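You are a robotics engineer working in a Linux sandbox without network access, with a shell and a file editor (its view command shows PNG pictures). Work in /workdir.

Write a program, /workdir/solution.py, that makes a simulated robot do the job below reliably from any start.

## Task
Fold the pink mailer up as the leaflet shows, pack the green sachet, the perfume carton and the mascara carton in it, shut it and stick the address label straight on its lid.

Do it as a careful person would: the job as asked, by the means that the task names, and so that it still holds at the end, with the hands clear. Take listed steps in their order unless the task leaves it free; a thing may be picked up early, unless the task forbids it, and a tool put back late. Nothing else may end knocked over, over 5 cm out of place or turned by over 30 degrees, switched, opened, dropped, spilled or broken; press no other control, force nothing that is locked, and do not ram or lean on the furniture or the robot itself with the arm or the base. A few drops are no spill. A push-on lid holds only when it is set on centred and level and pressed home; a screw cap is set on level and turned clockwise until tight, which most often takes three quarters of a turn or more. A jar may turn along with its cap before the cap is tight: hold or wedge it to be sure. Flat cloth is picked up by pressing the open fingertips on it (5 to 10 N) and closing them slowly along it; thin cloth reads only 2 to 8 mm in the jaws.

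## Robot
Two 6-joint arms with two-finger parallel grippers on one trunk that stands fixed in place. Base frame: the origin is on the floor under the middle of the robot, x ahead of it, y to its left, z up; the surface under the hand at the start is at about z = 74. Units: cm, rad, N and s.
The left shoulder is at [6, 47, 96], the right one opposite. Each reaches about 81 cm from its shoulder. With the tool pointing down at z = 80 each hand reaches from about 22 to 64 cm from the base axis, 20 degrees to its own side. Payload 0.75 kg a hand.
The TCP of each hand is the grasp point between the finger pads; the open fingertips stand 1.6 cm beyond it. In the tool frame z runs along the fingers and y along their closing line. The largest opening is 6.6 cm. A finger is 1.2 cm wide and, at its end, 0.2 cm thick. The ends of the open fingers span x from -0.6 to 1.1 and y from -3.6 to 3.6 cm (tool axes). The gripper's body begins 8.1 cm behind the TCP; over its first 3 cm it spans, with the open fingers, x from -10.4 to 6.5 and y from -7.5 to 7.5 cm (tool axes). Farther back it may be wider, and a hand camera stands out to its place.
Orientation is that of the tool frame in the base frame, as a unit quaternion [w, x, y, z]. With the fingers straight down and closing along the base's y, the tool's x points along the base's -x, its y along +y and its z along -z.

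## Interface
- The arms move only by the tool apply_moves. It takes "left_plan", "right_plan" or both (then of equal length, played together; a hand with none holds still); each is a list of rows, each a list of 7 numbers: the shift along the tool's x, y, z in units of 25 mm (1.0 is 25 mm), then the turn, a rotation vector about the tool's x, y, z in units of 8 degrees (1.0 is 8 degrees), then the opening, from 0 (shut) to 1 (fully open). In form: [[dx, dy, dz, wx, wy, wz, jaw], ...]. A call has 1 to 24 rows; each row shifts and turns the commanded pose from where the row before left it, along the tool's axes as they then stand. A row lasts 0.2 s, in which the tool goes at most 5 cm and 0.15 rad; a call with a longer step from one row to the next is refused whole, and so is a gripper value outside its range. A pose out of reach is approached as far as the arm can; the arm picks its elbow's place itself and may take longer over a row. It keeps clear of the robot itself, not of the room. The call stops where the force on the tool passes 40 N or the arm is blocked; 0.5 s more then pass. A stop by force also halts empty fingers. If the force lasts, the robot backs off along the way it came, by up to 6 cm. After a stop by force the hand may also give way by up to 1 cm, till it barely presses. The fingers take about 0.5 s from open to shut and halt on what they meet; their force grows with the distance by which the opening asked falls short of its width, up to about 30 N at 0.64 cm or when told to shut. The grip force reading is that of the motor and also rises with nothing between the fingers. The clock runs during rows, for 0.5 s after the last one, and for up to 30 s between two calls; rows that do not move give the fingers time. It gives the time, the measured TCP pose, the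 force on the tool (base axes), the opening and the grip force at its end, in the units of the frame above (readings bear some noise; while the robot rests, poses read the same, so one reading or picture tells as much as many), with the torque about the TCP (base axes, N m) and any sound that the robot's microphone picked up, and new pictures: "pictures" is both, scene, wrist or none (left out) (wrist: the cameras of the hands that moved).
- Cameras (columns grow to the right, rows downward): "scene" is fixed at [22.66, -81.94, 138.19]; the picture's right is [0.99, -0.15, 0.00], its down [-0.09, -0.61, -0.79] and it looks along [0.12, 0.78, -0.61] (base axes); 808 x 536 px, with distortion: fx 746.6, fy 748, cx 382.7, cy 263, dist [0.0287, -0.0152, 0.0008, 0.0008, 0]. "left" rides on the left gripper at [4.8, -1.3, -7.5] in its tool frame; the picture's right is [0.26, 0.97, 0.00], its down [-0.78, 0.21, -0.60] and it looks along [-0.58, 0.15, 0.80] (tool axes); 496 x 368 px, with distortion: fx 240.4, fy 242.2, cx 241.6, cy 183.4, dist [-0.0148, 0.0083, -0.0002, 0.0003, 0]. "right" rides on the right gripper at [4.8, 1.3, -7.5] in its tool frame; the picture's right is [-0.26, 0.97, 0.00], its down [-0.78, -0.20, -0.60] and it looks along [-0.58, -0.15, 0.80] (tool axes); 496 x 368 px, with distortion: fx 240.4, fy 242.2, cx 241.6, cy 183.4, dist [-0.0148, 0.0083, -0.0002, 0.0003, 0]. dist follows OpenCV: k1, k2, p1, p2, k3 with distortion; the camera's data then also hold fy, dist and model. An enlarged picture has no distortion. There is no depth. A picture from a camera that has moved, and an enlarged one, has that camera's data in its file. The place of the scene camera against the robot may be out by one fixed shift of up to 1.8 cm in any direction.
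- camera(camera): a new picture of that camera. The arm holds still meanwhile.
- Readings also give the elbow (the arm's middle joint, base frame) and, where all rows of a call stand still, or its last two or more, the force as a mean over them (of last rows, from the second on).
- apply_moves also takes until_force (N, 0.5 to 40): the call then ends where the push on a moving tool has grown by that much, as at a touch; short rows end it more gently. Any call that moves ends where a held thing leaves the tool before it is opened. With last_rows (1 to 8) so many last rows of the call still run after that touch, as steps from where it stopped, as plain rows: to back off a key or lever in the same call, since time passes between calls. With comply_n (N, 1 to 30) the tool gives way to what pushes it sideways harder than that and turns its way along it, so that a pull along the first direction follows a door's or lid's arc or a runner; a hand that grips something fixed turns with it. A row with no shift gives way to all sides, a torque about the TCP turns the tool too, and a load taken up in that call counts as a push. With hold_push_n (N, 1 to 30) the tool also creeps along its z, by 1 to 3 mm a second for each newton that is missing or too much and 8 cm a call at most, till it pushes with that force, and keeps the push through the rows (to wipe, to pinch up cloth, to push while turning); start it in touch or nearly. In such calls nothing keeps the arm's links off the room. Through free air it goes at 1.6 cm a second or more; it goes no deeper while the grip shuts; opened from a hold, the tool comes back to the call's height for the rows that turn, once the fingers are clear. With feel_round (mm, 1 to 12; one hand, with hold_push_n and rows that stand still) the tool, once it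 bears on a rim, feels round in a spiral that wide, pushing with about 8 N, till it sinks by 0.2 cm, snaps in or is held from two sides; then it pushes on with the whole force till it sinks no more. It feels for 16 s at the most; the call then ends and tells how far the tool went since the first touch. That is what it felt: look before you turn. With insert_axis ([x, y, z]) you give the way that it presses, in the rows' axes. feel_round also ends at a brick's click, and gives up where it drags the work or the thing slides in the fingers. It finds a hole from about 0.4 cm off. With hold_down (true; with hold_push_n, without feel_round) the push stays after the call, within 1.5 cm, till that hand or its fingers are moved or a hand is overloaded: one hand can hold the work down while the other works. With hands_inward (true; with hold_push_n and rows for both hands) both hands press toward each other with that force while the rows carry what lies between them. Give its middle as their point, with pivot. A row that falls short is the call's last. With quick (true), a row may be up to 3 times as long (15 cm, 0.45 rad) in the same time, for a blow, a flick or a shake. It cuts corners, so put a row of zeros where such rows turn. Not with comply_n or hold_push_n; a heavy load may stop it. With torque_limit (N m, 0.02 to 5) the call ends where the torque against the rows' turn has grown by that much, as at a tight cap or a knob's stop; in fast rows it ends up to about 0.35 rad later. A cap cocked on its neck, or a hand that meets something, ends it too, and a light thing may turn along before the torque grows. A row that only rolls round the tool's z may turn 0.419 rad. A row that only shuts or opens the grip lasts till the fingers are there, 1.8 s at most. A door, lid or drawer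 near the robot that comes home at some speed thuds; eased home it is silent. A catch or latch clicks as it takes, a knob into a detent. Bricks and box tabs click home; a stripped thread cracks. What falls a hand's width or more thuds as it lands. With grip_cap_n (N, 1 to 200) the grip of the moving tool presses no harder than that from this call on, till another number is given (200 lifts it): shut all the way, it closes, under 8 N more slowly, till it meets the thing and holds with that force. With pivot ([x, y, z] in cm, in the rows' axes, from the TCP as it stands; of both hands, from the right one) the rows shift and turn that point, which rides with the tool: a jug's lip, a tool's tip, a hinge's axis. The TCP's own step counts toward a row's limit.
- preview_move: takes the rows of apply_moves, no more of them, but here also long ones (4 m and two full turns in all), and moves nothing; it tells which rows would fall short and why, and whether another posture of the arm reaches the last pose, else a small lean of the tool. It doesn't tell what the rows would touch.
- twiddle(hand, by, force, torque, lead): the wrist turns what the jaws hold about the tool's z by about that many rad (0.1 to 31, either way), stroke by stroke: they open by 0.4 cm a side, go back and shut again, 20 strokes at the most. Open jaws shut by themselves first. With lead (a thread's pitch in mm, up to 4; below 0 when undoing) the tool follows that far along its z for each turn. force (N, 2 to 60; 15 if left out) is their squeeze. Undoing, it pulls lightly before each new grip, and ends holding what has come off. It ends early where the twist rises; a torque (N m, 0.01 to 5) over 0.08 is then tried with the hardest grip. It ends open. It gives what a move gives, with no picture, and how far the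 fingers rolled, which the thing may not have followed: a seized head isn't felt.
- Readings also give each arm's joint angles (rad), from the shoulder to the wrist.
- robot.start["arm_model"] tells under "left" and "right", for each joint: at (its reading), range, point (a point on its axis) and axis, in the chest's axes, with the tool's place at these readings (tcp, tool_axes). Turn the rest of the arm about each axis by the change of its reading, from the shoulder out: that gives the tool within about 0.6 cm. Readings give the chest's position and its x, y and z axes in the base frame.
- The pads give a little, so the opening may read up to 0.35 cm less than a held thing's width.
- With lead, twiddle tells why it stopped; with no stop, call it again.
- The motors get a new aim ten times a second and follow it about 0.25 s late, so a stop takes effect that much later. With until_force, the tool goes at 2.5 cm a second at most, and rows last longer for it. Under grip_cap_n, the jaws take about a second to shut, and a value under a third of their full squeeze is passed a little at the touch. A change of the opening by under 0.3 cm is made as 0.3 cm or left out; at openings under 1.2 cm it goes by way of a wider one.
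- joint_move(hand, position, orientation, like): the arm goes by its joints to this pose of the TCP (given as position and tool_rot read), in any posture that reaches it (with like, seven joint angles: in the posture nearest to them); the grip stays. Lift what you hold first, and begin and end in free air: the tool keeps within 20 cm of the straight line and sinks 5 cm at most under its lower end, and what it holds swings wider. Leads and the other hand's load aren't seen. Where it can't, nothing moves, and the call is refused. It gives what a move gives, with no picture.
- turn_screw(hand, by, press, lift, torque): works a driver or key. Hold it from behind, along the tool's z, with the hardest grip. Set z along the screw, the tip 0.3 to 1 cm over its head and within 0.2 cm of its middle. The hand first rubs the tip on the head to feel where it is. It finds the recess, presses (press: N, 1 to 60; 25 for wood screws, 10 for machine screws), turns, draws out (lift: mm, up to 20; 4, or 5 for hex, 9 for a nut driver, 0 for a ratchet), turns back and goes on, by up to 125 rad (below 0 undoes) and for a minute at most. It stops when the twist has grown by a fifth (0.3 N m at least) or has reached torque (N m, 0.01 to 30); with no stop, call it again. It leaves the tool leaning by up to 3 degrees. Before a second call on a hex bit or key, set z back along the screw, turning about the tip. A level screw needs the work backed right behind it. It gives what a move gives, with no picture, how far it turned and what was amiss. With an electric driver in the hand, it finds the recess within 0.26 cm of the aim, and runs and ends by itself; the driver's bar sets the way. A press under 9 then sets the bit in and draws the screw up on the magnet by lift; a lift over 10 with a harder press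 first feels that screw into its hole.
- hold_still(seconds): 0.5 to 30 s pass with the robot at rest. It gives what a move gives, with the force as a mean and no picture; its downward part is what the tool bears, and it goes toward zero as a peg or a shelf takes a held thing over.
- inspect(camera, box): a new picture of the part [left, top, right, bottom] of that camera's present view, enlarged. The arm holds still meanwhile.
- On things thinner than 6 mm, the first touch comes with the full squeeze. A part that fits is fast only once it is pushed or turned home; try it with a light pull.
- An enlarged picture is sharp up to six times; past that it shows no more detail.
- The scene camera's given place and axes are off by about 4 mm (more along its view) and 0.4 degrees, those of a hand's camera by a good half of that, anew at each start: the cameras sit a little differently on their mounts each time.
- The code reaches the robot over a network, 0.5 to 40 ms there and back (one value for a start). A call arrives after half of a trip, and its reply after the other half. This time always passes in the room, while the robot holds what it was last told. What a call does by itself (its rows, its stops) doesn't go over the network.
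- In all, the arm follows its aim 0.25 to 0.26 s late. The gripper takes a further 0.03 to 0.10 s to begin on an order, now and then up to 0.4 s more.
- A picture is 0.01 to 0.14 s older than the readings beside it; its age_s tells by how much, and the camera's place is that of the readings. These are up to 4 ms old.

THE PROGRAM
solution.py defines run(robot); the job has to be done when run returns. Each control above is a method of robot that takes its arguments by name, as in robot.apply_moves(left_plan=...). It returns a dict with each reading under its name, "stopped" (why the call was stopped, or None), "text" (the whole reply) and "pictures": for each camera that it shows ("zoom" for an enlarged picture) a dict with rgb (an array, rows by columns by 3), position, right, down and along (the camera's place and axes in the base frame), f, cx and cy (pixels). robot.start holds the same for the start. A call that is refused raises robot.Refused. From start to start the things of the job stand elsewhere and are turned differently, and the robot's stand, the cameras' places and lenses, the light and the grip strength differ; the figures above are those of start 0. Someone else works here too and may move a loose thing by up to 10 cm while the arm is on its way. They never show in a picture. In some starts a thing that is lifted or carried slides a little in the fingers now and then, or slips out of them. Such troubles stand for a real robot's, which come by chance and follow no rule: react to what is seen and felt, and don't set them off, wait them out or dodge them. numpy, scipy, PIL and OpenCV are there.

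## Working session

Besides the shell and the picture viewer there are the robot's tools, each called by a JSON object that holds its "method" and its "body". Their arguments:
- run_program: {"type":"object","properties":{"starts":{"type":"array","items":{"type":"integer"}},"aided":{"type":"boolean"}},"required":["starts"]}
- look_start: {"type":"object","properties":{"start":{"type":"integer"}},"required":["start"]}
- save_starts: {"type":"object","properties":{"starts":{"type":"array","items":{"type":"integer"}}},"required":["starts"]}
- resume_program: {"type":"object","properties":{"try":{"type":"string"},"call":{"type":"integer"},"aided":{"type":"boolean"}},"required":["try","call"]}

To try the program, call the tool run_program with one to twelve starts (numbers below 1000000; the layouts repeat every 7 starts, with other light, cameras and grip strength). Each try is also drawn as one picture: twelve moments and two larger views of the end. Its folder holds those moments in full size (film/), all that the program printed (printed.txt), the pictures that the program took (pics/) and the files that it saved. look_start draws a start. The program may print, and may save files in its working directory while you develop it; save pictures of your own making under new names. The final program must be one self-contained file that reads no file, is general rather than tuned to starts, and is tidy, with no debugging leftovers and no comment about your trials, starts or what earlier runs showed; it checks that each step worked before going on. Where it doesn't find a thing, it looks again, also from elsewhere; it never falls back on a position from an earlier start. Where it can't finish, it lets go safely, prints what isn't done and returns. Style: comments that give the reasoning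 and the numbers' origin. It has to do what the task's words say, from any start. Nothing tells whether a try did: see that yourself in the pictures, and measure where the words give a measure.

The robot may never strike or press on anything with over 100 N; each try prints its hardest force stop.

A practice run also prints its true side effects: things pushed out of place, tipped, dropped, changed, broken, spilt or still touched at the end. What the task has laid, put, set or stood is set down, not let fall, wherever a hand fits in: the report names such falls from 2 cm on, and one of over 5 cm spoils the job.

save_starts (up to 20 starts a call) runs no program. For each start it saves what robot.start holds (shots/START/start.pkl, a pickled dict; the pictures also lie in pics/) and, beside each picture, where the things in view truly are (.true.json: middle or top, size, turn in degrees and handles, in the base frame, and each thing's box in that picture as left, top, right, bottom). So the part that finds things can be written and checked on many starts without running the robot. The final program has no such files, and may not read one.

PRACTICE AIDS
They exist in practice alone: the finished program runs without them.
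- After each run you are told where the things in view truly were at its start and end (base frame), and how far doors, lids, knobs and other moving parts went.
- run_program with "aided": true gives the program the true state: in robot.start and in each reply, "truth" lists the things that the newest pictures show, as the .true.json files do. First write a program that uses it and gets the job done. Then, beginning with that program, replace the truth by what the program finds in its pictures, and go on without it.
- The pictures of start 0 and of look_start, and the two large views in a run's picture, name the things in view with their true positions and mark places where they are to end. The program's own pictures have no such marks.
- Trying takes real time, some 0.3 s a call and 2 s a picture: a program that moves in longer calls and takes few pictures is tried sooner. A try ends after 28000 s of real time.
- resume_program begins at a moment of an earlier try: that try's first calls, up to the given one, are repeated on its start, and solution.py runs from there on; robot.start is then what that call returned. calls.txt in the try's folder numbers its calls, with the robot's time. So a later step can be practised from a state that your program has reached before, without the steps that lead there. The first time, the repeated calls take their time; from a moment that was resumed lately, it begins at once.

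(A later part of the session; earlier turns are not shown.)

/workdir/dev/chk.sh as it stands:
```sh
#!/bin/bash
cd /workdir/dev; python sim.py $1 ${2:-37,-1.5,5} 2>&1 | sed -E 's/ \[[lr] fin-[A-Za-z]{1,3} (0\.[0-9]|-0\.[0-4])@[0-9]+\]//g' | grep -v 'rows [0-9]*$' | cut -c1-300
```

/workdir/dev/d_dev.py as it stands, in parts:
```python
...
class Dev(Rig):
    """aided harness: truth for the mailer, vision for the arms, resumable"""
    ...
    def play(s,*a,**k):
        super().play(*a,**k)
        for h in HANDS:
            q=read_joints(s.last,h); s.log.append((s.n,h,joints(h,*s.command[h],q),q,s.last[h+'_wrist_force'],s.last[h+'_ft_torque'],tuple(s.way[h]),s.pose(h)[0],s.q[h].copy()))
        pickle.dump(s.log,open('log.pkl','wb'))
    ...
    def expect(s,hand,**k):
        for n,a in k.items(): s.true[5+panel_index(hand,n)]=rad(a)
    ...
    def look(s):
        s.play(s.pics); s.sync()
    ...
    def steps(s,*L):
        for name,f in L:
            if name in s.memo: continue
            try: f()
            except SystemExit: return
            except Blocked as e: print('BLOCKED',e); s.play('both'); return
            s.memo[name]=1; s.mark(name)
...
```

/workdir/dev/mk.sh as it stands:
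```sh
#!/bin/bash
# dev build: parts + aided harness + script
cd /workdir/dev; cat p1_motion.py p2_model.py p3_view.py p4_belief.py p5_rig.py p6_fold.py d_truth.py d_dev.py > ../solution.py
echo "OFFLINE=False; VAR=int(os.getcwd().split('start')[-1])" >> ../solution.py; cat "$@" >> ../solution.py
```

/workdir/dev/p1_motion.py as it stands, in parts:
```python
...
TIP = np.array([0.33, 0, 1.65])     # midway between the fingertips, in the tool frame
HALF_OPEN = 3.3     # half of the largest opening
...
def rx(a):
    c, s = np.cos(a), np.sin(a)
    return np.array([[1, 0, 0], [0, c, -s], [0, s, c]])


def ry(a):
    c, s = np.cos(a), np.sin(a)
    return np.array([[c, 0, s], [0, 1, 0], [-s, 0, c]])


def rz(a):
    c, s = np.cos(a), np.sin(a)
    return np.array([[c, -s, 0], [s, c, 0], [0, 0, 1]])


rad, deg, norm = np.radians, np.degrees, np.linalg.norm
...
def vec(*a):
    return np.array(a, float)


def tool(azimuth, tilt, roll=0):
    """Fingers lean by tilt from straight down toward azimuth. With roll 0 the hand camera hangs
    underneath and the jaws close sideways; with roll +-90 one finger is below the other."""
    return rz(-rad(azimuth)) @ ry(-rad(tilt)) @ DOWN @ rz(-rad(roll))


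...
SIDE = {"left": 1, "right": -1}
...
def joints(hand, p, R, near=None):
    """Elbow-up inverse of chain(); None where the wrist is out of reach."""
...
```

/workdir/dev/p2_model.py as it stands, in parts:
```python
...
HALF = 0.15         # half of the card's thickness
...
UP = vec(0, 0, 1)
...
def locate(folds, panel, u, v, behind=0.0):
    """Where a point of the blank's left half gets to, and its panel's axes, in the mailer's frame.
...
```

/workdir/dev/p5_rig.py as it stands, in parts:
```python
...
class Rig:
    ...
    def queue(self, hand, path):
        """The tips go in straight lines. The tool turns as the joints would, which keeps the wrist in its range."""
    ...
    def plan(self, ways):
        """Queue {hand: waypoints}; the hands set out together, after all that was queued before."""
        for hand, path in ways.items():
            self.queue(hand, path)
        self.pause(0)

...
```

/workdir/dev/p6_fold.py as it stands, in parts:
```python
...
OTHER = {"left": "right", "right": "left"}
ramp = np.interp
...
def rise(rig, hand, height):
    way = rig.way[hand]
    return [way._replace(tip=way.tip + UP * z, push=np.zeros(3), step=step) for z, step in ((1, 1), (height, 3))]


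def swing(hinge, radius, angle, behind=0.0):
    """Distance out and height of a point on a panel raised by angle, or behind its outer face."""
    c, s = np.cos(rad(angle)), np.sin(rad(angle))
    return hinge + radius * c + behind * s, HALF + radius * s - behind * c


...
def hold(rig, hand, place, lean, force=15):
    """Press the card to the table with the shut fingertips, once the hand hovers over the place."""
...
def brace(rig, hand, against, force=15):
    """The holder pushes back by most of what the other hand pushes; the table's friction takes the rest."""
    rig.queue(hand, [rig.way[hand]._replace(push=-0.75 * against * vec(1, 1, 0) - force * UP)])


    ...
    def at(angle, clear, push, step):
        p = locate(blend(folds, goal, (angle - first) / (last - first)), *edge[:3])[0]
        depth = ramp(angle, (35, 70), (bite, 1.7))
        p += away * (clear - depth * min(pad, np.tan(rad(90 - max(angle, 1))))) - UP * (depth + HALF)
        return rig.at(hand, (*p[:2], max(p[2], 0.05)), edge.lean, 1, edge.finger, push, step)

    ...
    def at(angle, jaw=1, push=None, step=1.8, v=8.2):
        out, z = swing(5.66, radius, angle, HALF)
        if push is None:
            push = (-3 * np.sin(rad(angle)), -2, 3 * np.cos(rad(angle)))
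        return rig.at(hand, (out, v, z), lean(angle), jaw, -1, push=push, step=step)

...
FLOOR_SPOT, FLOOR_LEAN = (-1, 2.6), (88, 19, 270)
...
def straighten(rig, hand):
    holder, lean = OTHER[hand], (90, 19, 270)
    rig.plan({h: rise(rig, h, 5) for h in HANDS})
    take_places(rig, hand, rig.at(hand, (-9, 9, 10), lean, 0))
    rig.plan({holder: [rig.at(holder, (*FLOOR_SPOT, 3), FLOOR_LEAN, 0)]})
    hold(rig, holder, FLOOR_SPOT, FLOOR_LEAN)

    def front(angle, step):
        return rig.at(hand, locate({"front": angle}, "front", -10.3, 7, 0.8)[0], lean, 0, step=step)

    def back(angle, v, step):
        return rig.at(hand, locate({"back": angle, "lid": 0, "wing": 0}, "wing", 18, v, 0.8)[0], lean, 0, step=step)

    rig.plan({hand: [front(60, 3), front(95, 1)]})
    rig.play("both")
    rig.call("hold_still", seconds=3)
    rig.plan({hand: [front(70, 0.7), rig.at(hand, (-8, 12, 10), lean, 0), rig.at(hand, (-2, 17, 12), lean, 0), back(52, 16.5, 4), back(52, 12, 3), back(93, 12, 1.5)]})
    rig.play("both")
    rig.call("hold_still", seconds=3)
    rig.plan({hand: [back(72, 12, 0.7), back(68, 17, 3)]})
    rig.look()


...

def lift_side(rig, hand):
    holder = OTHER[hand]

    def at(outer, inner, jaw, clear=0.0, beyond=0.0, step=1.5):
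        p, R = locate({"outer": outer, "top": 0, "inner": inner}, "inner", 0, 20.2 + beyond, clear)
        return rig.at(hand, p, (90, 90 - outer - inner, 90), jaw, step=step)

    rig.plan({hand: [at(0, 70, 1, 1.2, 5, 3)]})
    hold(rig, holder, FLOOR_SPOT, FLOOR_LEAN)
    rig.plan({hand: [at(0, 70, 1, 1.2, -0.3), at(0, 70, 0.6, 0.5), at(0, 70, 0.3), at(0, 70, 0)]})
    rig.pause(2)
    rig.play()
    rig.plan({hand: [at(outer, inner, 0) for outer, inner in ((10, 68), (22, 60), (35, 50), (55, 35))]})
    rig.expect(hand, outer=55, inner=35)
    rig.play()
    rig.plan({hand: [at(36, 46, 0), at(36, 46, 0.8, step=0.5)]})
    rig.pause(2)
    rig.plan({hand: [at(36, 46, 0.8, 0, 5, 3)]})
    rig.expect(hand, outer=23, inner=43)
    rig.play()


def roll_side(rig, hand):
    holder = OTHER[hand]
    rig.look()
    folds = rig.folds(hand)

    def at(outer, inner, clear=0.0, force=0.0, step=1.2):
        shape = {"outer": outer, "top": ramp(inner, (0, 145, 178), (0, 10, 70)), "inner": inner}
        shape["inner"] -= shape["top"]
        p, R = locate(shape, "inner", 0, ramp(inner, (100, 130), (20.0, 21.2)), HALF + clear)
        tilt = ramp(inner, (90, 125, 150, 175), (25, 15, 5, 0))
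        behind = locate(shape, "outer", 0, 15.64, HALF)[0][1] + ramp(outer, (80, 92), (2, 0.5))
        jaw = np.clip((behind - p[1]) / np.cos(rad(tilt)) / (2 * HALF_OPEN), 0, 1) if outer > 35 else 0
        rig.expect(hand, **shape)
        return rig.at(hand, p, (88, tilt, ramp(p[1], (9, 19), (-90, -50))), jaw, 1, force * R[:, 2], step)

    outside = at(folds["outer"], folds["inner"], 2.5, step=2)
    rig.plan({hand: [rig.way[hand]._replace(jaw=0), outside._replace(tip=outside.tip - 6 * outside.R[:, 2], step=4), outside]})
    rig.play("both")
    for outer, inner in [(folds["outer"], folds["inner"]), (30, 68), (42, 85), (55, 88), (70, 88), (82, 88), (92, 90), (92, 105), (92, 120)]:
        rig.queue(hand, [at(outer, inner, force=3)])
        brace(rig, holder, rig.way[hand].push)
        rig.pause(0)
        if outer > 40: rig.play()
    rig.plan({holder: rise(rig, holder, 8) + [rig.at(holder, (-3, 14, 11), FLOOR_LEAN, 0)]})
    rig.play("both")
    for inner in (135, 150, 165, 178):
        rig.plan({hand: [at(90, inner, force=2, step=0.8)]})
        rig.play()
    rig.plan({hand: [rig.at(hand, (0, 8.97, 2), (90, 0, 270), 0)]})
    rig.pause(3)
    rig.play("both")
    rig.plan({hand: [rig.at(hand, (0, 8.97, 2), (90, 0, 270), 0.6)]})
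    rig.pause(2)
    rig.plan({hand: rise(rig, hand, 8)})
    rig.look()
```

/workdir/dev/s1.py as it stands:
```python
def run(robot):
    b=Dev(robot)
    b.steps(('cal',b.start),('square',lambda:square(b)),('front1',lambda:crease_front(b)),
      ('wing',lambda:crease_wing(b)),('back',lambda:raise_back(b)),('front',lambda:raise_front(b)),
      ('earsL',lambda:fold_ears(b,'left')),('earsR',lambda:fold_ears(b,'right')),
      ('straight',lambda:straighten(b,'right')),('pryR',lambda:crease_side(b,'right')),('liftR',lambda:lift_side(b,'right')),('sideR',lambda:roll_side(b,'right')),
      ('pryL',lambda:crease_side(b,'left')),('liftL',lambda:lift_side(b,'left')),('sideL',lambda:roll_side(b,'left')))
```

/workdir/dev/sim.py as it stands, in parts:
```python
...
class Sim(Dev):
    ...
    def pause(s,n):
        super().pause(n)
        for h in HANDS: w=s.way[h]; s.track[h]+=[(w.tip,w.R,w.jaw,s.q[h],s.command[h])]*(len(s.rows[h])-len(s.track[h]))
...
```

```bash
cd /workdir/dev; python - <<'E'
s=open('p6_fold.py').read()
i=s.index('    rig.plan({hand: [rig.at(hand, (0, 8.97, 2), (90, 0, 270), 0)]})')
s=s[:i]+'''    rig.plan({hand: [rig.at(hand, (0, 8.97, 2.6), (90, 0, 270), 0.2)]})
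    rig.pause(2)
    rig.play()
'''
s=s.replace('''    rig.play("both")
    for outer, inner in [''','''    for outer, inner in [''').replace('        if outer > 40: rig.play()\n','').replace('''11), FLOOR_LEAN, 0)]})
    rig.play("both")''','''11), FLOOR_LEAN, 0)]})
    rig.play()''')
open('p6_fold.py','w').write(s)
E
cat > s3.py <<'E'
def drag(b):
    h='right'
    for cap,tilt in ((5,0),(10,0),(14,0),(14,-10),(20,-15)):
        print('cap',cap,'tilt',tilt)
        lean=(90,tilt,270)
        b.plan({h:[b.at(h,(0,8.97,2.6),lean,0.25)]}); b.pause(2); b.play()
        b.plan({h:[b.at(h,(0,8.97,2.6),lean,0.0)]}); b.pause(5); b.play(grip_cap_n=cap)
        for z,f in ((2.4,cap),(2.0,min(2*cap+3,30)),(1.3,min(2*cap+3,30))):
            b.plan({h:[b.at(h,(0,8.97,z),lean,0.0,push=(0,0,-f),step=0.3)]}); b.pause(1); b.play()
            print('    grip',b.last['right_gripper_force'])
        b.plan({h:[b.at(h,(0,8.97,1.5),lean,0.0)]}); b.play()
        b.plan({h:[b.at(h,(0,8.97,1.5),lean,0.25)]}); b.pause(2); b.play()
    b.play('both')
def run(robot):
    b=Dev(robot)
    b.steps(('sideR',lambda:roll_side(b,'right')),('drag',lambda:drag(b)))
E
./mk.sh s3.py
```

```text
(no output)
```

{"method": "resume_program", "body": {"try": "039_start1", "call": 98, "aided": true}}

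```text
start 1: the program ran to its end; ended at 302 s after 45 calls; force stops 0; side effects: swap box right side is still touched; swap box right inner is still touched; picture: runs/041_start1/film.png
truly, at the start (base frame, cm): pink mailer middle [35.0, -4.4, 74.1], turned -60.0 degrees; green sachet middle [48.2, -32.6, 78.4], turned -91.0 degrees; pink mailer inside top [35.4, -4.2, 74.3], turned -60.0 degrees; perfume carton middle [40.7, -32.4, 77.2], turned -89.0 degrees; mascara carton middle [33.2, -32.3, 77.2], turned -83.0 degrees; address label middle [39.2, 38.8, 81.5], turned -110.0 degrees; sample block middle [40.2, -32.4, 75.2], turned -91.0 degrees; pink mailer left outer wall middle [28.8, 6.4, 74.1], turned to -0.0 degrees (shut 90.0, open 0.0); pink mailer right inner wall middle [44.7, -21.3, 74.1], turned to 0.0 degrees (shut 90.0, open 0.0); pink mailer left back ear middle [36.9, 9.9, 74.1], turned to 0.0 degrees (shut 90.0, open 0.0); pink mailer right wall top middle [43.0, -18.3, 74.1], turned to 0.0 degrees (shut 90.0, open 0.0); pink mailer back wall middle [42.7, 0.0, 74.1], turned to -0.0 degrees (shut 90.0, open 0.0); pink mailer right front ear middle [33.2, -18.7, 74.1], turned to -0.0 degrees (shut 90.0, open 0.0); pink mailer left wall top middle [27.1, 9.5, 74.1], turned to 0.0 degrees (shut 90.0, open 0.0); pink mailer right outer wall middle [41.3, -15.3, 74.1], turned to -0.0 degrees (shut 90.0, open 0.0); pink mailer left front ear middle [21.8, 1.3, 74.1], turned to -0.0 degrees (shut 90.0, open 0.0)
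truly, at the end (base frame, cm): pink mailer middle [39.2, 0.9, 74.6], turned -90.0 degrees; green sachet middle [48.2, -32.6, 78.4], turned -91.0 degrees; pink mailer inside top [39.6, 1.0, 74.8], turned -90.0 degrees; perfume carton middle [40.7, -32.4, 77.2], turned -89.0 degrees; mascara carton middle [33.2, -32.3, 77.2], turned -83.0 degrees; address label middle [39.2, 38.8, 81.5], turned -110.0 degrees; pink mailer right outer wall middle [39.3, -8.2, 78.2], turned to 90.4 degrees (shut 90.0, open 0.0); pink mailer right inner wall middle [39.3, -7.5, 78.6], turned to 119.5 degrees (shut 90.0, open 0.0); pink mailer right front ear middle [36.0, -7.9, 78.2], turned to 90.0 degrees (shut 90.0, open 0.0); pink mailer right back ear middle [42.8, -7.9, 78.3], turned to 89.9 degrees (shut 90.0, open 0.0); pink mailer right wall top middle [39.3, -7.7, 81.5], turned to 58.1 degrees (shut 90.0, open 0.0); pink mailer front wall middle [33.4, 1.1, 77.7], turned to 86.4 degrees (shut 90.0, open 0.0); pink mailer left front ear middle [35.9, 10.1, 77.3], turned to 89.0 degrees (shut 90.0, open 0.0); pink mailer back wall middle [45.3, 1.1, 77.7], turned to 82.7 degrees (shut 90.0, open 0.0); pink mailer left lid wing middle [46.2, 12.1, 85.8], turned to 2.8 degrees (shut 90.0, open 0.0); pink mailer right lid wing middle [46.4, -9.0, 86.8], turned to 1.3 degrees (shut 90.0, open 0.0)
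truly, parts that move: pink mailer left outer wall turns from 90 (shut) to 0 (open) degrees: -0 at the start, -0 to 0.5 on the way, 0.5 at the end; pink mailer right inner wall turns from 90 (shut) to 0 (open) degrees: 0 at the start, 0 to 135.4 on the way, 119.5 at the end; pink mailer left back ear turns from 90 (shut) to 0 (open) degrees: 0 at the start, 0 to 91.2 on the way, 91.2 at the end; pink mailer right wall top turns from 90 (shut) to 0 (open) degrees: 0 at the start, 0 to 61.2 on the way, 58.1 at the end; pink mailer back wall turns from 90 (shut) to 0 (open) degrees: -0 at the start, -0 to 83.2 on the way, 82.7 at the end; pink mailer right front ear turns from 90 (shut) to 0 (open) degrees: -0 at the start, -0 to 90.6 on the way, 90 at the end; pink mailer left wall top turns from 90 (shut) to 0 (open) degrees: 0 at the start, 0 to 0 on the way, 0 at the end; pink mailer right outer wall turns from 90 (shut) to 0 (open) degrees: -0 at the start, -0 to 90.4 on the way, 90.4 at the end
28 | 39.1 -0.2 -0.7
107 250.7 r 0.3 9.2 2.5 F -3 3 -2 w1.4; Rt=48 Ri=124 | 38.9 0.1 1.0 z74.4 t1
== mark sideR call 107 t 250.7
cap 5 tilt 0
108 251.8 Rt=44 | 38.9 0.0 1.0 z74.3 t1
109 253.5  | 38.9 0.0 1.0 z74.3 t1
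110 255.0 r 0.3 9.1 2.2 F -1 3 2 w1.4; Rt=47 | 39.0 0.3 0.7
    grip 3.6
111 256.1 r 0.1 9.5 1.0 F 1 1 6 w1.4; Rt=50 | 38.9 -0.1 0.9
    grip 3.3
112 257.9 r 0.0 9.6 0.3 F -2 4 8 w1.4; Rt=53 Ri=122 | 38.8 -0.2 1.0
    grip 4.6
113 258.9 r -0.1 9.5 0.5 F 0 0 -4 w1.3;  | 38.8 -0.2 0.9
114 260.7 Rt=49 Ri=123 | 38.8 -0.2 1.0
cap 10 tilt 0
115 261.8 r 0.1 9.2 2.4 F 0 1 -3 w1.6;  | 39.0 0.1 1.0 z75.5 t4
116 263.9 Rt=59 Ri=121 | 39.0 0.5 1.0 z76.1 t3
117 265.0 r 0.3 9.1 2.1 F 2 -1 1 w0.9;  | 39.1 0.4 1.0 z75.6 t3
    grip 9.9
118 266.2 r -0.3 9.7 0.5 F 2 -0 14 w0.9; Rt=60 Ri=119 | 38.5 -0.1 1.5
    grip 9.9
119 267.5 r -0.3 9.7 0.4 F -0 1 21 w0.9;  | 38.5 -0.1 1.5
    grip 9.8
120 268.6 r -0.1 9.5 0.6 F -1 2 -1 w0.9;  | 38.7 0.2 1.2 z74.4 t0
121 270.4 Rt=52 Ri=122 | 38.8 0.0 1.0 z74.2 t1
cap 14 tilt 0
122 271.5 r 0.2 9.0 2.4 F 3 -2 -4 w1.5;  | 39.0 0.2 1.0 z75.4 t4
123 273.6 Rt=59 Ri=120 | 39.0 0.5 1.2 z76.1 t0
124 274.7 r -0.1 9.4 1.5 F 1 -0 1 w0.9;  | 38.8 0.3 1.0 z75.1 t1
    grip 16.1
125 275.8 r -0.3 9.7 0.5 F 1 -0 22 w0.9; Rt=60 | 38.4 -0.1 1.0
    grip 16.3
126 277.7 r -0.4 9.7 0.3 F 0 1 29 w0.9; Ri=119 | 38.4 -0.1 1.0
    grip 14.0
127 279.0 r -0.2 9.5 0.4 F 1 -1 -0 w0.9;  | 38.6 0.1 1.0
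128 280.6 Rt=53 Ri=121 | 38.7 -0.1 1.2
cap 14 tilt -10
129 282.4 r 0.2 9.1 2.6 F -6 8 1 w1.6;  | 39.1 0.2 1.0 z75.3 t5
130 284.4 Rt=59 | 39.3 0.7 1.0 z75.3 t5
131 286.0 r 0.1 9.1 1.3 F -4 6 5 w1.0; Rt=60 Ri=119 | 39.1 0.6 0.0 z74.6 t2
    grip 16.0
132 287.1 r 0.0 9.3 0.5 F 5 -4 18 w1.2;  | 39.0 0.6 -0.1
    grip 14.2
133 288.4 r -0.0 9.3 0.4 F 4 -3 26 w1.2;  | 39.0 0.6 -0.1
    grip 13.1
134 290.2 r 0.1 9.0 1.2 F -2 3 0 w1.0;  | 39.1 0.7 0.0 z74.6 t2
135 291.6 Rt=53 Ri=121 | 39.2 0.4 1.0 z74.5 t2
cap 20 tilt -15
136 292.7 r 0.3 8.9 2.7 F -5 9 2 w1.6;  | 39.2 0.5 1.0 z75.3 t6
137 294.6 Rt=59 | 39.3 0.8 1.0 z75.4 t8
138 296.4 r 0.1 8.9 1.2 F 1 -0 11 w1.4;  | 39.2 1.1 0.0 z74.5 t2
    grip 22.1
139 297.5 r -0.1 9.0 0.5 F 1 1 18 w1.6;  | 39.1 1.1 -0.7
    grip 24.2
140 298.8 r -0.1 9.0 0.5 F -4 7 26 w1.6;  | 39.1 1.1 -0.7
    grip 24.0
141 300.2 r 0.1 8.8 1.4 F -1 3 2 w1.4;  | 39.2 1.2 0.0 z74.6 t3
142 301.3 Ri=119 | 39.2 0.9 0.0 z74.6 t3
143 302.0 F=86 B=83 Lfe=89 Lbe?91 Lw=3 Ro=90 Rt=58 Ri=120 Rfe=90 Rbe=90 | 39.2 0.9 0.0 z74.6 t3
== mark drag call 143 t 302.0
```

```bash
cd /workdir/dev
python - <<'E'
s=open('p6_fold.py').read()
i=s.index('def lift_side')
s=s[:i]+'''def lift_side(rig, hand):
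    holder = OTHER[hand]

    def at(outer, inner, jaw, clear=0.0, beyond=0.0, step=1.5):
        p, R = locate({"outer": outer, "top": 0, "inner": inner}, "inner", 0, 20.2 + beyond, clear)
        return rig.at(hand, p, (90, 90 - outer - inner, 90), jaw, step=step)

    def deep(outer, top, jaw, beyond=0.0, step=1.5):
        p, R = locate({"outer": outer, "top": top}, "top", 0, 15.35 + beyond)
        return rig.at(hand, p, (90, 90 - outer - top, 90), jaw, step=step)

    rig.plan({hand: [at(0, 70, 1, 1.2, 5, 3)]})
    hold(rig, holder, FLOOR_SPOT, FLOOR_LEAN)
    rig.plan({hand: [at(0, 70, 1, 1.2, -0.3), at(0, 70, 0.6, 0.5), at(0, 70, 0.3), at(0, 70, 0)]})
    rig.pause(2)
    rig.play()
    rig.plan({hand: [at(outer, inner, 0) for outer, inner in ((10, 68), (22, 60), (35, 45), (60, 10))]})
    rig.expect(hand, outer=60, inner=10)
    rig.play()
    rig.plan({hand: [at(42, 5, 0), at(42, 5, 0.8)]})
    rig.pause(2)
    rig.plan({hand: [deep(42, 0, 0.8)]})
    rig.expect(hand, outer=30, inner=25)
    rig.play()
    rig.plan({hand: [deep(42, 0, jaw) for jaw in (0.5, 0.25, 0)]})
    rig.pause(2)
    rig.expect(hand, outer=42, inner=0)
    rig.play("both")
    for outer, top in ((38, 20), (30, 45), (22, 70), (18, 88)):
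        rig.plan({hand: [deep(outer, top, 0, 0.3 * top / 88)]})
        rig.expect(hand, outer=outer, top=top)
        rig.play()
    rig.plan({hand: [deep(26, 50, 0), deep(26, 50, 0.8)]})
    rig.pause(2)
    rig.plan({hand: [deep(26, 50, 0.8, 9, 3)]})
    rig.expect(hand, outer=26, top=44, inner=18)
    rig.play()


def roll_side(rig, hand):
    holder = OTHER[hand]
    rig.look()
    folds = rig.folds(hand)
    start = folds["top"] + folds["inner"]

    def at(outer, over, clear=0.0, force=0.0, step=1.2):
        top = ramp(over, (start, 150, 180), (folds["top"], 88, 90))
        shape = {"outer": outer, "top": top, "inner": over - top}
        p, R = locate(shape, "inner", 0, ramp(over, (100, 130), (19.6, 20.4)), HALF + clear)
        tilt = ramp(over, (90, 125, 150, 175), (25, 15, 5, 0))
        behind = locate(shape, "outer", 0, 15.64, HALF)[0][1] + ramp(outer, (80, 92), (2, 0.5))
        jaw = np.clip((behind - p[1]) / np.cos(rad(tilt)) / (2 * HALF_OPEN), 0, 1) if outer > 35 else 0
        rig.expect(hand, **shape)
        return rig.at(hand, p, (88, tilt, ramp(p[1], (9, 19), (-90, -50))), jaw, 1, force * R[:, 2], step)

    outside = at(folds["outer"], start, 2.5, step=2)
    rig.plan({hand: [rig.way[hand]._replace(jaw=0), outside._replace(tip=outside.tip + 6 * UP, step=4), outside]})
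    for outer, over in [(folds["outer"], start), (34, 76), (44, 85), (55, 88), (70, 88), (82, 88), (92, 90), (92, 105), (92, 120)]:
        rig.queue(hand, [at(outer, over, force=3)])
        brace(rig, holder, rig.way[hand].push)
        rig.pause(0)
        if outer > 40: rig.play()
    rig.plan({holder: rise(rig, holder, 8) + [rig.at(holder, (-3, 14, 11), FLOOR_LEAN, 0)]})
    rig.play()
    for over in (135, 150, 165, 178):
        rig.plan({hand: [at(90, over, force=2, step=0.8)]})
        rig.play()
    rig.plan({hand: [rig.at(hand, (0, 8.97, 2.4), (90, 0, 270), 0.1)]})
    rig.pause(3)
    rig.play("both")
    rig.plan({hand: [rig.at(hand, (0, 8.97, 2.4), (90, 0, 270), 0.4)]})
    rig.pause(2)
    rig.play("both")
'''
open('p6_fold.py','w').write(s)
E
cat > s3.py <<'E'
def run(robot):
    b=Dev(robot)
    b.steps(('liftR',lambda:lift_side(b,'right')),('sideR',lambda:roll_side(b,'right')))
E
./chk.sh s1.py | sed -n '/== straight/,/== sideR/p'; ./mk.sh s3.py
```

```text
== straight t 137
== pryR t 157
lift_side:343 rows 5 [r fin-Ri -0.7@4]
lift_side:347 rows 3 [r fin-Ri -0.9@0]
lift_side:347 rows 3 [r fin-Ri -0.8@0]
lift_side:347 rows 3 [r brkt-Rw -0.5@2] [r fin-Ri -0.7@0]
lift_side:347 rows 2 [r brkt-Lid 0.3@1] [r brkt-Rw -0.6@1] [r arm-Rw 0.3@1] [r fin-Ri -0.7@0]
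lift_side:352 rows 11 [r brkt-Rw -0.1@0] [r arm-Rw -0.2@0] [r fin-Ri -1.3@0]
== liftR t 174
roll_side:382 rows 1 [r cube-Lid 0.8@0]
roll_side:382 rows 1 [r cube-Lid 0.7@0] [r cube-Rw 0.8@0]
roll_side:385 rows 4 [r cube-Lid 0.8@0] [r cube-Rw 0.8@0]
roll_side:388 rows 3 [r cube-Lid 0.8@0] [r cube-Rw 0.8@0]
== sideR t 193
```

```bash
cd /workdir/dev; python - <<'E'
s=open('p6_fold.py').read()
s=s.replace('''        p, R = locate({"outer": outer, "top": top}, "top", 0, 15.35 + beyond)
        return rig.at(hand, p, (90, 90 - outer - top, 90), jaw, step=step)''','''        p, R = locate({"outer": outer, "top": top}, "top", -1.5, 15.35 + beyond)
        return rig.at(hand, p, R @ rz(rad(12)) @ tool(90, 90, 90), jaw, step=step)''')
s=s.replace("((38, 20), (30, 45), (22, 70), (18, 88))","((38, 20), (30, 45), (20, 70), (15, 85))")
open('p6_fold.py','w').write(s)
E
./chk.sh s1.py | sed -n '/== straight/,/== sideR/p'; ./mk.sh s3.py
```

```text
== straight t 137
== pryR t 157
lift_side:343 rows 5 [r fin-Ri -0.7@2]
lift_side:347 rows 3 [r fin-Ri -0.8@0]
lift_side:347 rows 6 [r fin-Ri -1.1@0]
lift_side:347 rows 3 [r brkt-Rw 0.7@2] [r fin-Ri -0.7@0]
lift_side:347 rows 2 [r brkt-Rw -0.5@1] [r fin-Ri -0.5@0]
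lift_side:352 rows 10 [r cube-Ri 0.3@0] [r brkt-Rw -0.0@0] [r fin-Ri -0.7@2]
== liftR t 175
roll_side:382 rows 1 [r cube-Lid 0.8@0]
roll_side:382 rows 1 [r cube-Lid 0.7@0] [r cube-Rw 0.8@0]
roll_side:385 rows 4 [r cube-Lid 0.8@0] [r cube-Rw 0.8@0]
roll_side:388 rows 3 [r cube-Lid 0.8@0] [r cube-Rw 0.8@0]
== sideR t 194
```

```bash
cd /workdir/dev; python - <<'E'
s=open('p6_fold.py').read()
s=s.replace('''"top", -1.5, 15.35 + beyond)
        return rig.at(hand, p, R @ rz(rad(12)) @ tool(90, 90, 90), jaw, step=step)''','''"top", -2, 15.35 + beyond)
        return rig.at(hand, p, (90, 90 - outer - top, 90), jaw, step=step)''')
s=s.replace("((38, 20), (30, 45), (20, 70), (15, 85))","((36, 20), (24, 42), (14, 58), (9, 68))").replace("deep(26, 50,","deep(24, 38,").replace("outer=26, top=44","outer=24, top=34")
open('p6_fold.py','w').write(s)
E
./chk.sh s1.py | sed -n '/== straight/,/== sideR/p'; ./mk.sh s3.py
```

```text
== straight t 137
== pryR t 157
lift_side:343 rows 5 [r fin-Ri -0.7@4]
lift_side:347 rows 3 [r fin-Ri -0.6@0]
lift_side:352 rows 9 [r cube-Ri 0.7@0] [r fin-Ri -1.2@2]
== liftR t 173
roll_side:382 rows 1 [r cube-Lid 0.8@0]
roll_side:382 rows 1 [r cube-Lid 0.7@0] [r cube-Rw 0.8@0]
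roll_side:385 rows 4 [r cube-Lid 0.8@0] [r cube-Rw 0.8@0]
roll_side:388 rows 3 [r cube-Lid 0.8@0] [r cube-Rw 0.8@0]
== sideR t 192
```

{"method": "resume_program", "body": {"try": "039_start1", "call": 94, "aided": true}}

```text
start 1: the program ran to its end; ended at 257 s after 20 calls; force stops 1, the hardest at 40 N; side effects: swap box is still touched; swap box right inner is still touched; picture: runs/042_start1/film.png
truly, at the start (base frame, cm): pink mailer middle [35.0, -4.4, 74.1], turned -60.0 degrees; green sachet middle [48.2, -32.6, 78.4], turned -91.0 degrees; pink mailer inside top [35.4, -4.2, 74.3], turned -60.0 degrees; perfume carton middle [40.7, -32.4, 77.2], turned -89.0 degrees; mascara carton middle [33.2, -32.3, 77.2], turned -83.0 degrees; address label middle [39.2, 38.8, 81.5], turned -110.0 degrees; sample block middle [40.2, -32.4, 75.2], turned -91.0 degrees; pink mailer left outer wall middle [28.8, 6.4, 74.1], turned to -0.0 degrees (shut 90.0, open 0.0); pink mailer right inner wall middle [44.7, -21.3, 74.1], turned to 0.0 degrees (shut 90.0, open 0.0); pink mailer left back ear middle [36.9, 9.9, 74.1], turned to 0.0 degrees (shut 90.0, open 0.0); pink mailer right wall top middle [43.0, -18.3, 74.1], turned to 0.0 degrees (shut 90.0, open 0.0); pink mailer back wall middle [42.7, 0.0, 74.1], turned to -0.0 degrees (shut 90.0, open 0.0); pink mailer right front ear middle [33.2, -18.7, 74.1], turned to -0.0 degrees (shut 90.0, open 0.0); pink mailer left wall top middle [27.1, 9.5, 74.1], turned to 0.0 degrees (shut 90.0, open 0.0); pink mailer right outer wall middle [41.3, -15.3, 74.1], turned to -0.0 degrees (shut 90.0, open 0.0); pink mailer left front ear middle [21.8, 1.3, 74.1], turned to -0.0 degrees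 (shut 90.0, open 0.0)
truly, at the end (base frame, cm): pink mailer middle [39.1, 0.8, 74.1], turned -88.0 degrees; green sachet middle [48.2, -32.6, 78.4], turned -91.0 degrees; pink mailer inside top [39.5, 0.8, 74.3], turned -88.0 degrees; perfume carton middle [40.7, -32.4, 77.2], turned -89.0 degrees; mascara carton middle [33.2, -32.3, 77.2], turned -83.0 degrees; address label middle [39.2, 38.8, 81.5], turned -110.0 degrees; pink mailer right inner wall middle [39.4, -7.6, 80.5], turned to -13.3 degrees (shut 90.0, open 0.0); pink mailer right wall top middle [39.5, -10.9, 79.8], turned to 116.1 degrees (shut 90.0, open 0.0); pink mailer right outer wall middle [39.5, -9.9, 77.0], turned to 64.0 degrees (shut 90.0, open 0.0); pink mailer front wall middle [33.1, 0.6, 77.3], turned to 84.2 degrees (shut 90.0, open 0.0); pink mailer right back ear middle [43.2, -7.2, 77.5], turned to 109.1 degrees (shut 90.0, open 0.0); pink mailer left front ear middle [35.3, 9.7, 77.4], turned to 89.6 degrees (shut 90.0, open 0.0); pink mailer right front ear middle [35.9, -7.7, 77.4], turned to 104.1 degrees (shut 90.0, open 0.0); pink mailer right lid wing middle [46.9, -9.4, 85.9], turned to 1.4 degrees (shut 90.0, open 0.0); pink mailer left back ear middle [42.4, 9.9, 77.5], turned to 91.1 degrees (shut 90.0, open 0.0); pink mailer back wall middle [45.2, 1.0, 77.3], turned to 80.8 degrees (shut 90.0, open 0.0)
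truly, parts that move: pink mailer left outer wall turns from 90 (shut) to 0 (open) degrees: -0 at the start, -0 to 0.3 on the way, 0.3 at the end; pink mailer right inner wall turns from 90 (shut) to 0 (open) degrees: 0 at the start, -37.4 to 83.3 on the way, -13.3 at the end; pink mailer left back ear turns from 90 (shut) to 0 (open) degrees: 0 at the start, 0 to 91.3 on the way, 91.1 at the end; pink mailer right wall top turns from 90 (shut) to 0 (open) degrees: 0 at the start, -1.5 to 136.4 on the way, 116.1 at the end; pink mailer back wall turns from 90 (shut) to 0 (open) degrees: -0 at the start, -0 to 82.1 on the way, 80.8 at the end; pink mailer right front ear turns from 90 (shut) to 0 (open) degrees: -0 at the start, -0 to 124.7 on the way, 104.1 at the end; pink mailer left wall top turns from 90 (shut) to 0 (open) degrees: 0 at the start, 0 to 0.5 on the way, 0.5 at the end; pink mailer right outer wall turns from 90 (shut) to 0 (open) degrees: -0 at the start, -0.1 to 65.9 on the way, 64 at the end
resume 0.07 pryR
95 225.1 l -1.5 2.8 0.3 F -1 3 16 w0.0; r 0.1 20.4 8.1 F 5 -4 -2 w6.6; F=86 B=81 Lfe=90 Lbe=91 Lw?3 Ri=41 Rfe=91 Rbe?92 Rw=2 | 38.8 0.5 0.9
  touch left 0.31 -> 0.32
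96 228.0 l -1.5 2.9 0.3 F -1 2 19 w0.0; r 0.2 17.8 4.0 F -4 3 2 w0.2; Ro=3 Rt=5 Ri=62 | 38.8 0.5 0.9
97 230.2 r 0.2 14.7 9.3 F 8 -4 -3 w0.2; Ro=55 Rt=-2 Ri=18 | 38.8 0.5 1.0
98 233.1 r -1.9 13.8 4.3 F 1 0 3 w5.3; Ro=24 Rt=-0 Ri=33 | 38.8 0.5 0.9
99 235.4 F=86 B=81 Lfe=90 Lbe=91 Lw?3 Ro=42 Rt=-2 Ri=8 Rfe=91 Rbe=92 Rw?2 | 38.8 0.5 0.8
100 236.6 r -1.9 14.0 4.1 F -2 0 -2 w0.3; Rt=11 | 38.8 0.5 0.8
101 237.5 r -1.8 15.1 2.8 F -6 6 6 w0.3; Ro=26 Rt=38 | 38.8 0.5 0.7
102 238.2 r -1.8 15.5 1.8 F -5 5 5 w0.3; Ro=16 Rt=56 Ri=7 | 38.8 0.5 0.7
103 239.0 r -1.7 15.6 1.2 F -6 5 4 w0.3; Ro=9 Rt=68 | 38.8 0.5 0.7
104 241.7 r -1.9 19.2 10.3 F 5 -3 -4 w5.2; Ro=17 Rt=32 Ri=23 | 38.8 0.5 0.7
== mark liftR call 104 t 241.7
105 242.4 F=86 B=81 Lfe=90 Lbe=91 Lw?3 Ro=17 Rt=32 Ri=23 Rfe=91 Rbe?92 | 38.8 0.5 0.7
106 248.2 l -1.5 2.8 0.3 F -3 4 20 w0.0; r -0.0 18.3 5.2 F -5 3 3 w0.0;  | 38.8 0.5 0.7
107 250.1 l -1.5 2.8 0.3 F -0 5 21 w0.0; r -0.7 13.7 6.8 F 3 0 3 w4.5; Ro=35 Rt=46 Ri=55 | 38.8 0.5 0.7
108 251.2 l -1.5 2.8 0.3 F -4 5 21 w0.0; r -0.5 12.8 6.9 F -4 5 3 w5.3; Ro=42 Rt=47 | 38.8 0.5 0.7
109 252.1 l -1.5 2.9 0.3 F 0 2 22 w0.0; r -0.3 11.2 6.5 F -5 5 3 w6.0; Ro=44 Rt=51 Ri=61 | 38.8 0.5 0.7
110 253.1 l -1.6 2.9 0.3 F -1 1 21 w0.0; r 1.1 10.8 6.4 F -5 13 11 w6.2; Rt=78 Ri=38 | 38.8 0.5 0.7
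111 254.0 l -1.3 3.0 0.2 F -1 2 21 w0.0; r 1.5 9.5 6.4 F -11 21 22 w5.0; Ro=57 Rt=136 Ri=-32 Rfe=110 Rbe=110 | 39.0 0.7 1.5
112 254.7 l -1.3 3.0 0.2 F 0 1 22 w0.0; r 1.5 8.7 6.6 F -12 18 26 w5.0; F=85 Ro=66 Ri=-37 Rfe=125 Rbe=121 | 39.0 0.7 1.6
  !! ['stopped in row 1 (right hand): the force on the tool passed its limit at 40 N (the readings are from after the stop); the commanded pose is now the measured one']
113 255.8 l -1.3 3.0 0.3 F -0 1 3 w0.0; r 1.7 8.6 6.7 F -0 1 7 w4.8; Ro=64 Rt=118 Ri=-15 Rfe=108 Rbe=110 | 39.1 0.8 2.1
BLOCKED stopped in row 1 (right hand): the force on the tool passed its limit at 40 N (the readings are from after the stop); the commanded pose is now the measured one
114 256.5 F=84 B=81 Lfe=90 Lbe=91 Lw?3 Ro=64 Rt=116 Ri=-13 Rfe=104 Rbe=109 | 39.1 0.8 2.1
```

```bash
cd /workdir/dev; cat > t11.py <<'E'
exec(open('/workdir/dev/clr.py').read())
st=pickle.load(open('/workdir/shots/2/start.pkl','rb')); print([j['range'] for j in st['arm_model']['left']['joints']] if 'joints' in st['arm_model']['left'] else st['arm_model']['left'])
for v,z,tilt in ((17.6,3.8,20),(14.5,9,20),(14,4.2,48),(14,4.2,20),(13,5,0),(12,6,-30),(9.3,6.5,-20),(9.3,6.5,50),(9,3,0)):
  out=[]
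  for skew in (-20,-10,0,10,20):
    A=rx(-rad(tilt))@ry(-rad(skew))@tool(90,0,270)
    tip=vec(38.5,v,74+z); q=joints('left',tip-A@TIP,A); out.append(f'{q[3]:.2f},{q[4]:.2f},{q[5]:.2f}')
  print(v,z,tilt,A[:,2],out)
E
python t11.py
```

```text
{'at': [0.96936, 0.59463, 0.0, 0.90426, 0.00052, 1.66784, 0.96429], 'range': [[-3.05433, 3.05433], [-1.81514, 1.22173], [0.0, 0.0], [0.03491, 3.10669], [-3.05433, 3.05433], [-1.8326, 2.19911], [-3.05433, 3.05433]], 'point': [[6.0, 47.0, -4.81], [6.0, 47.0, 0.0], [6.0, 47.0, 0.0], [18.3, 29.08, 21.51], [29.59, 12.63, 22.95], [35.23, 4.4, 23.67], [35.08, 4.62, 13.2]], 'axis': [[0.0, 0.0, -1.0], [0.8245, 0.5659, 0.0], [0.0, 0.0, 0.0], [0.8245, 0.5659, 0.0], [-0.5644, 0.8224, -0.0718], [0.8245, 0.5658, -0.0005], [0.0147, -0.0205, 0.9997]], 'slides': [False, False, False, False, False, False, False], 'tcp': [34.95, 4.81, 3.7], 'tool_axes': [[-0.9999, 0.0041, 0.014], [0.0044, 0.9998, 0.0205], [-0.0139, 0.0205, -0.9997]]}
17.6 3.8 20 [ 0.3 -0.3 -0.9] ['-0.53,1.08,2.99', '-0.53,0.85,2.98', '-0.52,0.60,2.95', '-0.48,0.35,2.87', '-0.08,0.11,2.42']
14.5 9 20 [ 0.3 -0.3 -0.9] ['-0.51,1.20,2.86', '-0.47,0.97,2.83', '-0.41,0.74,2.76', '-0.28,0.51,2.61', '0.07,0.30,2.21']
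14 4.2 48 [ 0.3 -0.7 -0.6] ['-1.07,1.09,-2.68', '-1.24,0.89,-2.55', '-1.50,0.72,-2.34', '-1.89,0.60,-2.01', '-2.41,0.58,-1.60']
14 4.2 20 [ 0.3 -0.3 -0.9] ['-0.54,1.11,2.91', '-0.51,0.87,2.89', '-0.47,0.63,2.83', '-0.36,0.39,2.69', '0.16,0.17,2.12']
13 5 0 [ 0.3  0.  -0.9] ['-0.23,1.38,2.51', '-0.13,1.17,2.44', '0.00,0.98,2.33', '0.19,0.81,2.15', '0.46,0.68,1.87']
12 6 -30 [ 0.3  0.5 -0.8] ['0.06,2.09,2.21', '0.18,1.85,2.19', '0.29,1.66,2.14', '0.42,1.50,2.07', '0.57,1.37,1.96']
9.3 6.5 -20 [ 0.3  0.3 -0.9] ['-0.05,1.96,2.23', '0.08,1.72,2.21', '0.20,1.53,2.15', '0.34,1.37,2.06', '0.50,1.24,1.93']
9.3 6.5 50 [ 0.3 -0.7 -0.6] ['-1.11,1.09,-2.77', '-1.26,0.88,-2.65', '-1.50,0.70,-2.45', '-1.89,0.55,-2.14', '-2.44,0.49,-1.69']
9 3 0 [ 0.3  0.  -0.9] ['-0.24,1.42,2.45', '-0.14,1.21,2.38', '0.00,1.01,2.27', '0.19,0.84,2.10', '0.45,0.72,1.83']
```

```bash
cd /workdir/dev
python - <<'E'
s=open('p6_fold.py').read()
s=s.replace("deep(24, 38,","deep(38, 32,").replace("outer=24, top=34","outer=24, top=32")
i=s.index('def roll_side')
s=s[:i]+'''def roll_side(rig, hand):
    holder = OTHER[hand]
    rig.look()
    start = rig.folds(hand)["outer"]

    def behind(angle, radius=5.6, step=1.5):
        v, z = swing(9.31, radius, angle, HALF + 0.1)
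        lean = 90, ramp(angle, (20, 90), (45, 33)), ramp(angle, (20, 90), (-42, -68))
        return rig.at(hand, (0, v, max(z, 0.5)), lean, 0, step=step)

    def astride(v, z, tilt, step=1.0):
        twist = ramp(tilt, (22, 33), (0, 22))
        jaw = np.clip((10 - v) / np.cos(rad(tilt)) / np.cos(rad(twist)) / (2 * HALF_OPEN), 0, 1)
        return rig.at(hand, (0, v, z), (90, tilt, twist - 90), jaw, 1, step=step)

    low = behind(start - 12, 9, 2)
    rig.plan({hand: [rig.way[hand]._replace(jaw=0), low._replace(tip=low.tip + vec(0, SIDE[hand] * 3, 7), step=4), low, behind(start - 12)]})
    rig.play()
    rig.plan({hand: [behind(angle) for angle in np.linspace(start, 93, 5)]})
    rig.expect(hand, outer=90)
    rig.play()
    for p in ((9.4, 6.9, 33), (8.3, 7.4, 32), (6.8, 7.1, 28), (5.4, 6.6, 22), (5.2, 5.2, 18)):
        rig.plan({hand: [astride(*p)]})
        rig.play()
    rig.expect(hand, top=70, inner=50)
    rig.plan({holder: rise(rig, holder, 8) + [rig.at(holder, (-3, 14, 11), FLOOR_LEAN, 0)]})
    rig.play("both")
    for p in ((5.6, 4, 13), (6.5, 3, 7), (7.5, 2.4, 3)):
        rig.plan({hand: [astride(*p)]})
        rig.play()
    rig.plan({hand: [rig.at(hand, (0, 8.97, 2.2), (90, 0, 270), 0.1)]})
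    rig.pause(3)
    rig.expect(hand, top=90, inner=90)
    rig.play("both")
    rig.plan({hand: [rig.at(hand, (0, 8.97, 2.2), (90, 0, 270), 0.4)]})
    rig.pause(2)
    rig.play("both")
'''
open('p6_fold.py','w').write(s)
E
./chk.sh s1.py | sed -n '/== liftR/,/== sideR/p'; ./mk.sh s3.py
```

```text
== liftR t 173
roll_side:372 rows 26 [r q46 0.0@24] [r cube-cartons 0.2@22] [r rail-cartons 0.0@22]
roll_side:375 rows 9 [r q46 0.0@0] [r cube-Rw 0.6@8]
roll_side:378 rows 2 [r cube-Rw 0.8@0]
roll_side:378 rows 2 [r fin-Ri -0.5@0]
roll_side:378 rows 2 [r fin-Ri -0.8@0]
roll_side:384 rows 1 [r cube-Rw 0.8@0]
roll_side:384 rows 1 [r cube-Lid 0.8@0] [r cube-Rw 0.8@0]
roll_side:388 rows 4 [r cube-Lid 0.7@0] [r cube-Rw 0.8@0]
roll_side:391 rows 3 [r cube-Lid 0.7@0] [r cube-Rw 0.8@0]
== sideR t 192
```

```bash
cd /workdir/dev; sed -i 's/lean = 90, ramp(angle, (20, 90), (45, 33)), ramp(angle, (20, 90), (-42, -68))/lean = 90, ramp(angle, (20, 90), (36, 33)), ramp(angle, (20, 90), (-50, -68))/; s/low = behind(start - 12, 9, 2)/low = behind(start - 12, 8, 2)/; s/rig.at(hand, (0, v, z), (90, tilt, twist - 90)/rig.at(hand, (-0.3, v, z), (90, tilt, twist - 90)/' p6_fold.py; ./chk.sh s1.py | sed -n '/== liftR/,/== sideR/p'; ./mk.sh s3.py
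```

```text
== liftR t 173
roll_side:372 rows 26 [r fin-Ri -1.0@25] [r q46 0.5@24]
roll_side:375 rows 9 [r cube-Rw 0.6@8]
roll_side:378 rows 2 [r fin-Ri -0.5@0]
roll_side:378 rows 2 [r fin-Ri -0.8@0]
roll_side:388 rows 4 [r cube-Lid 0.7@0] [r cube-Rw 0.8@0]
roll_side:391 rows 3 [r cube-Lid 0.7@0] [r cube-Rw 0.8@0]
== sideR t 192
```

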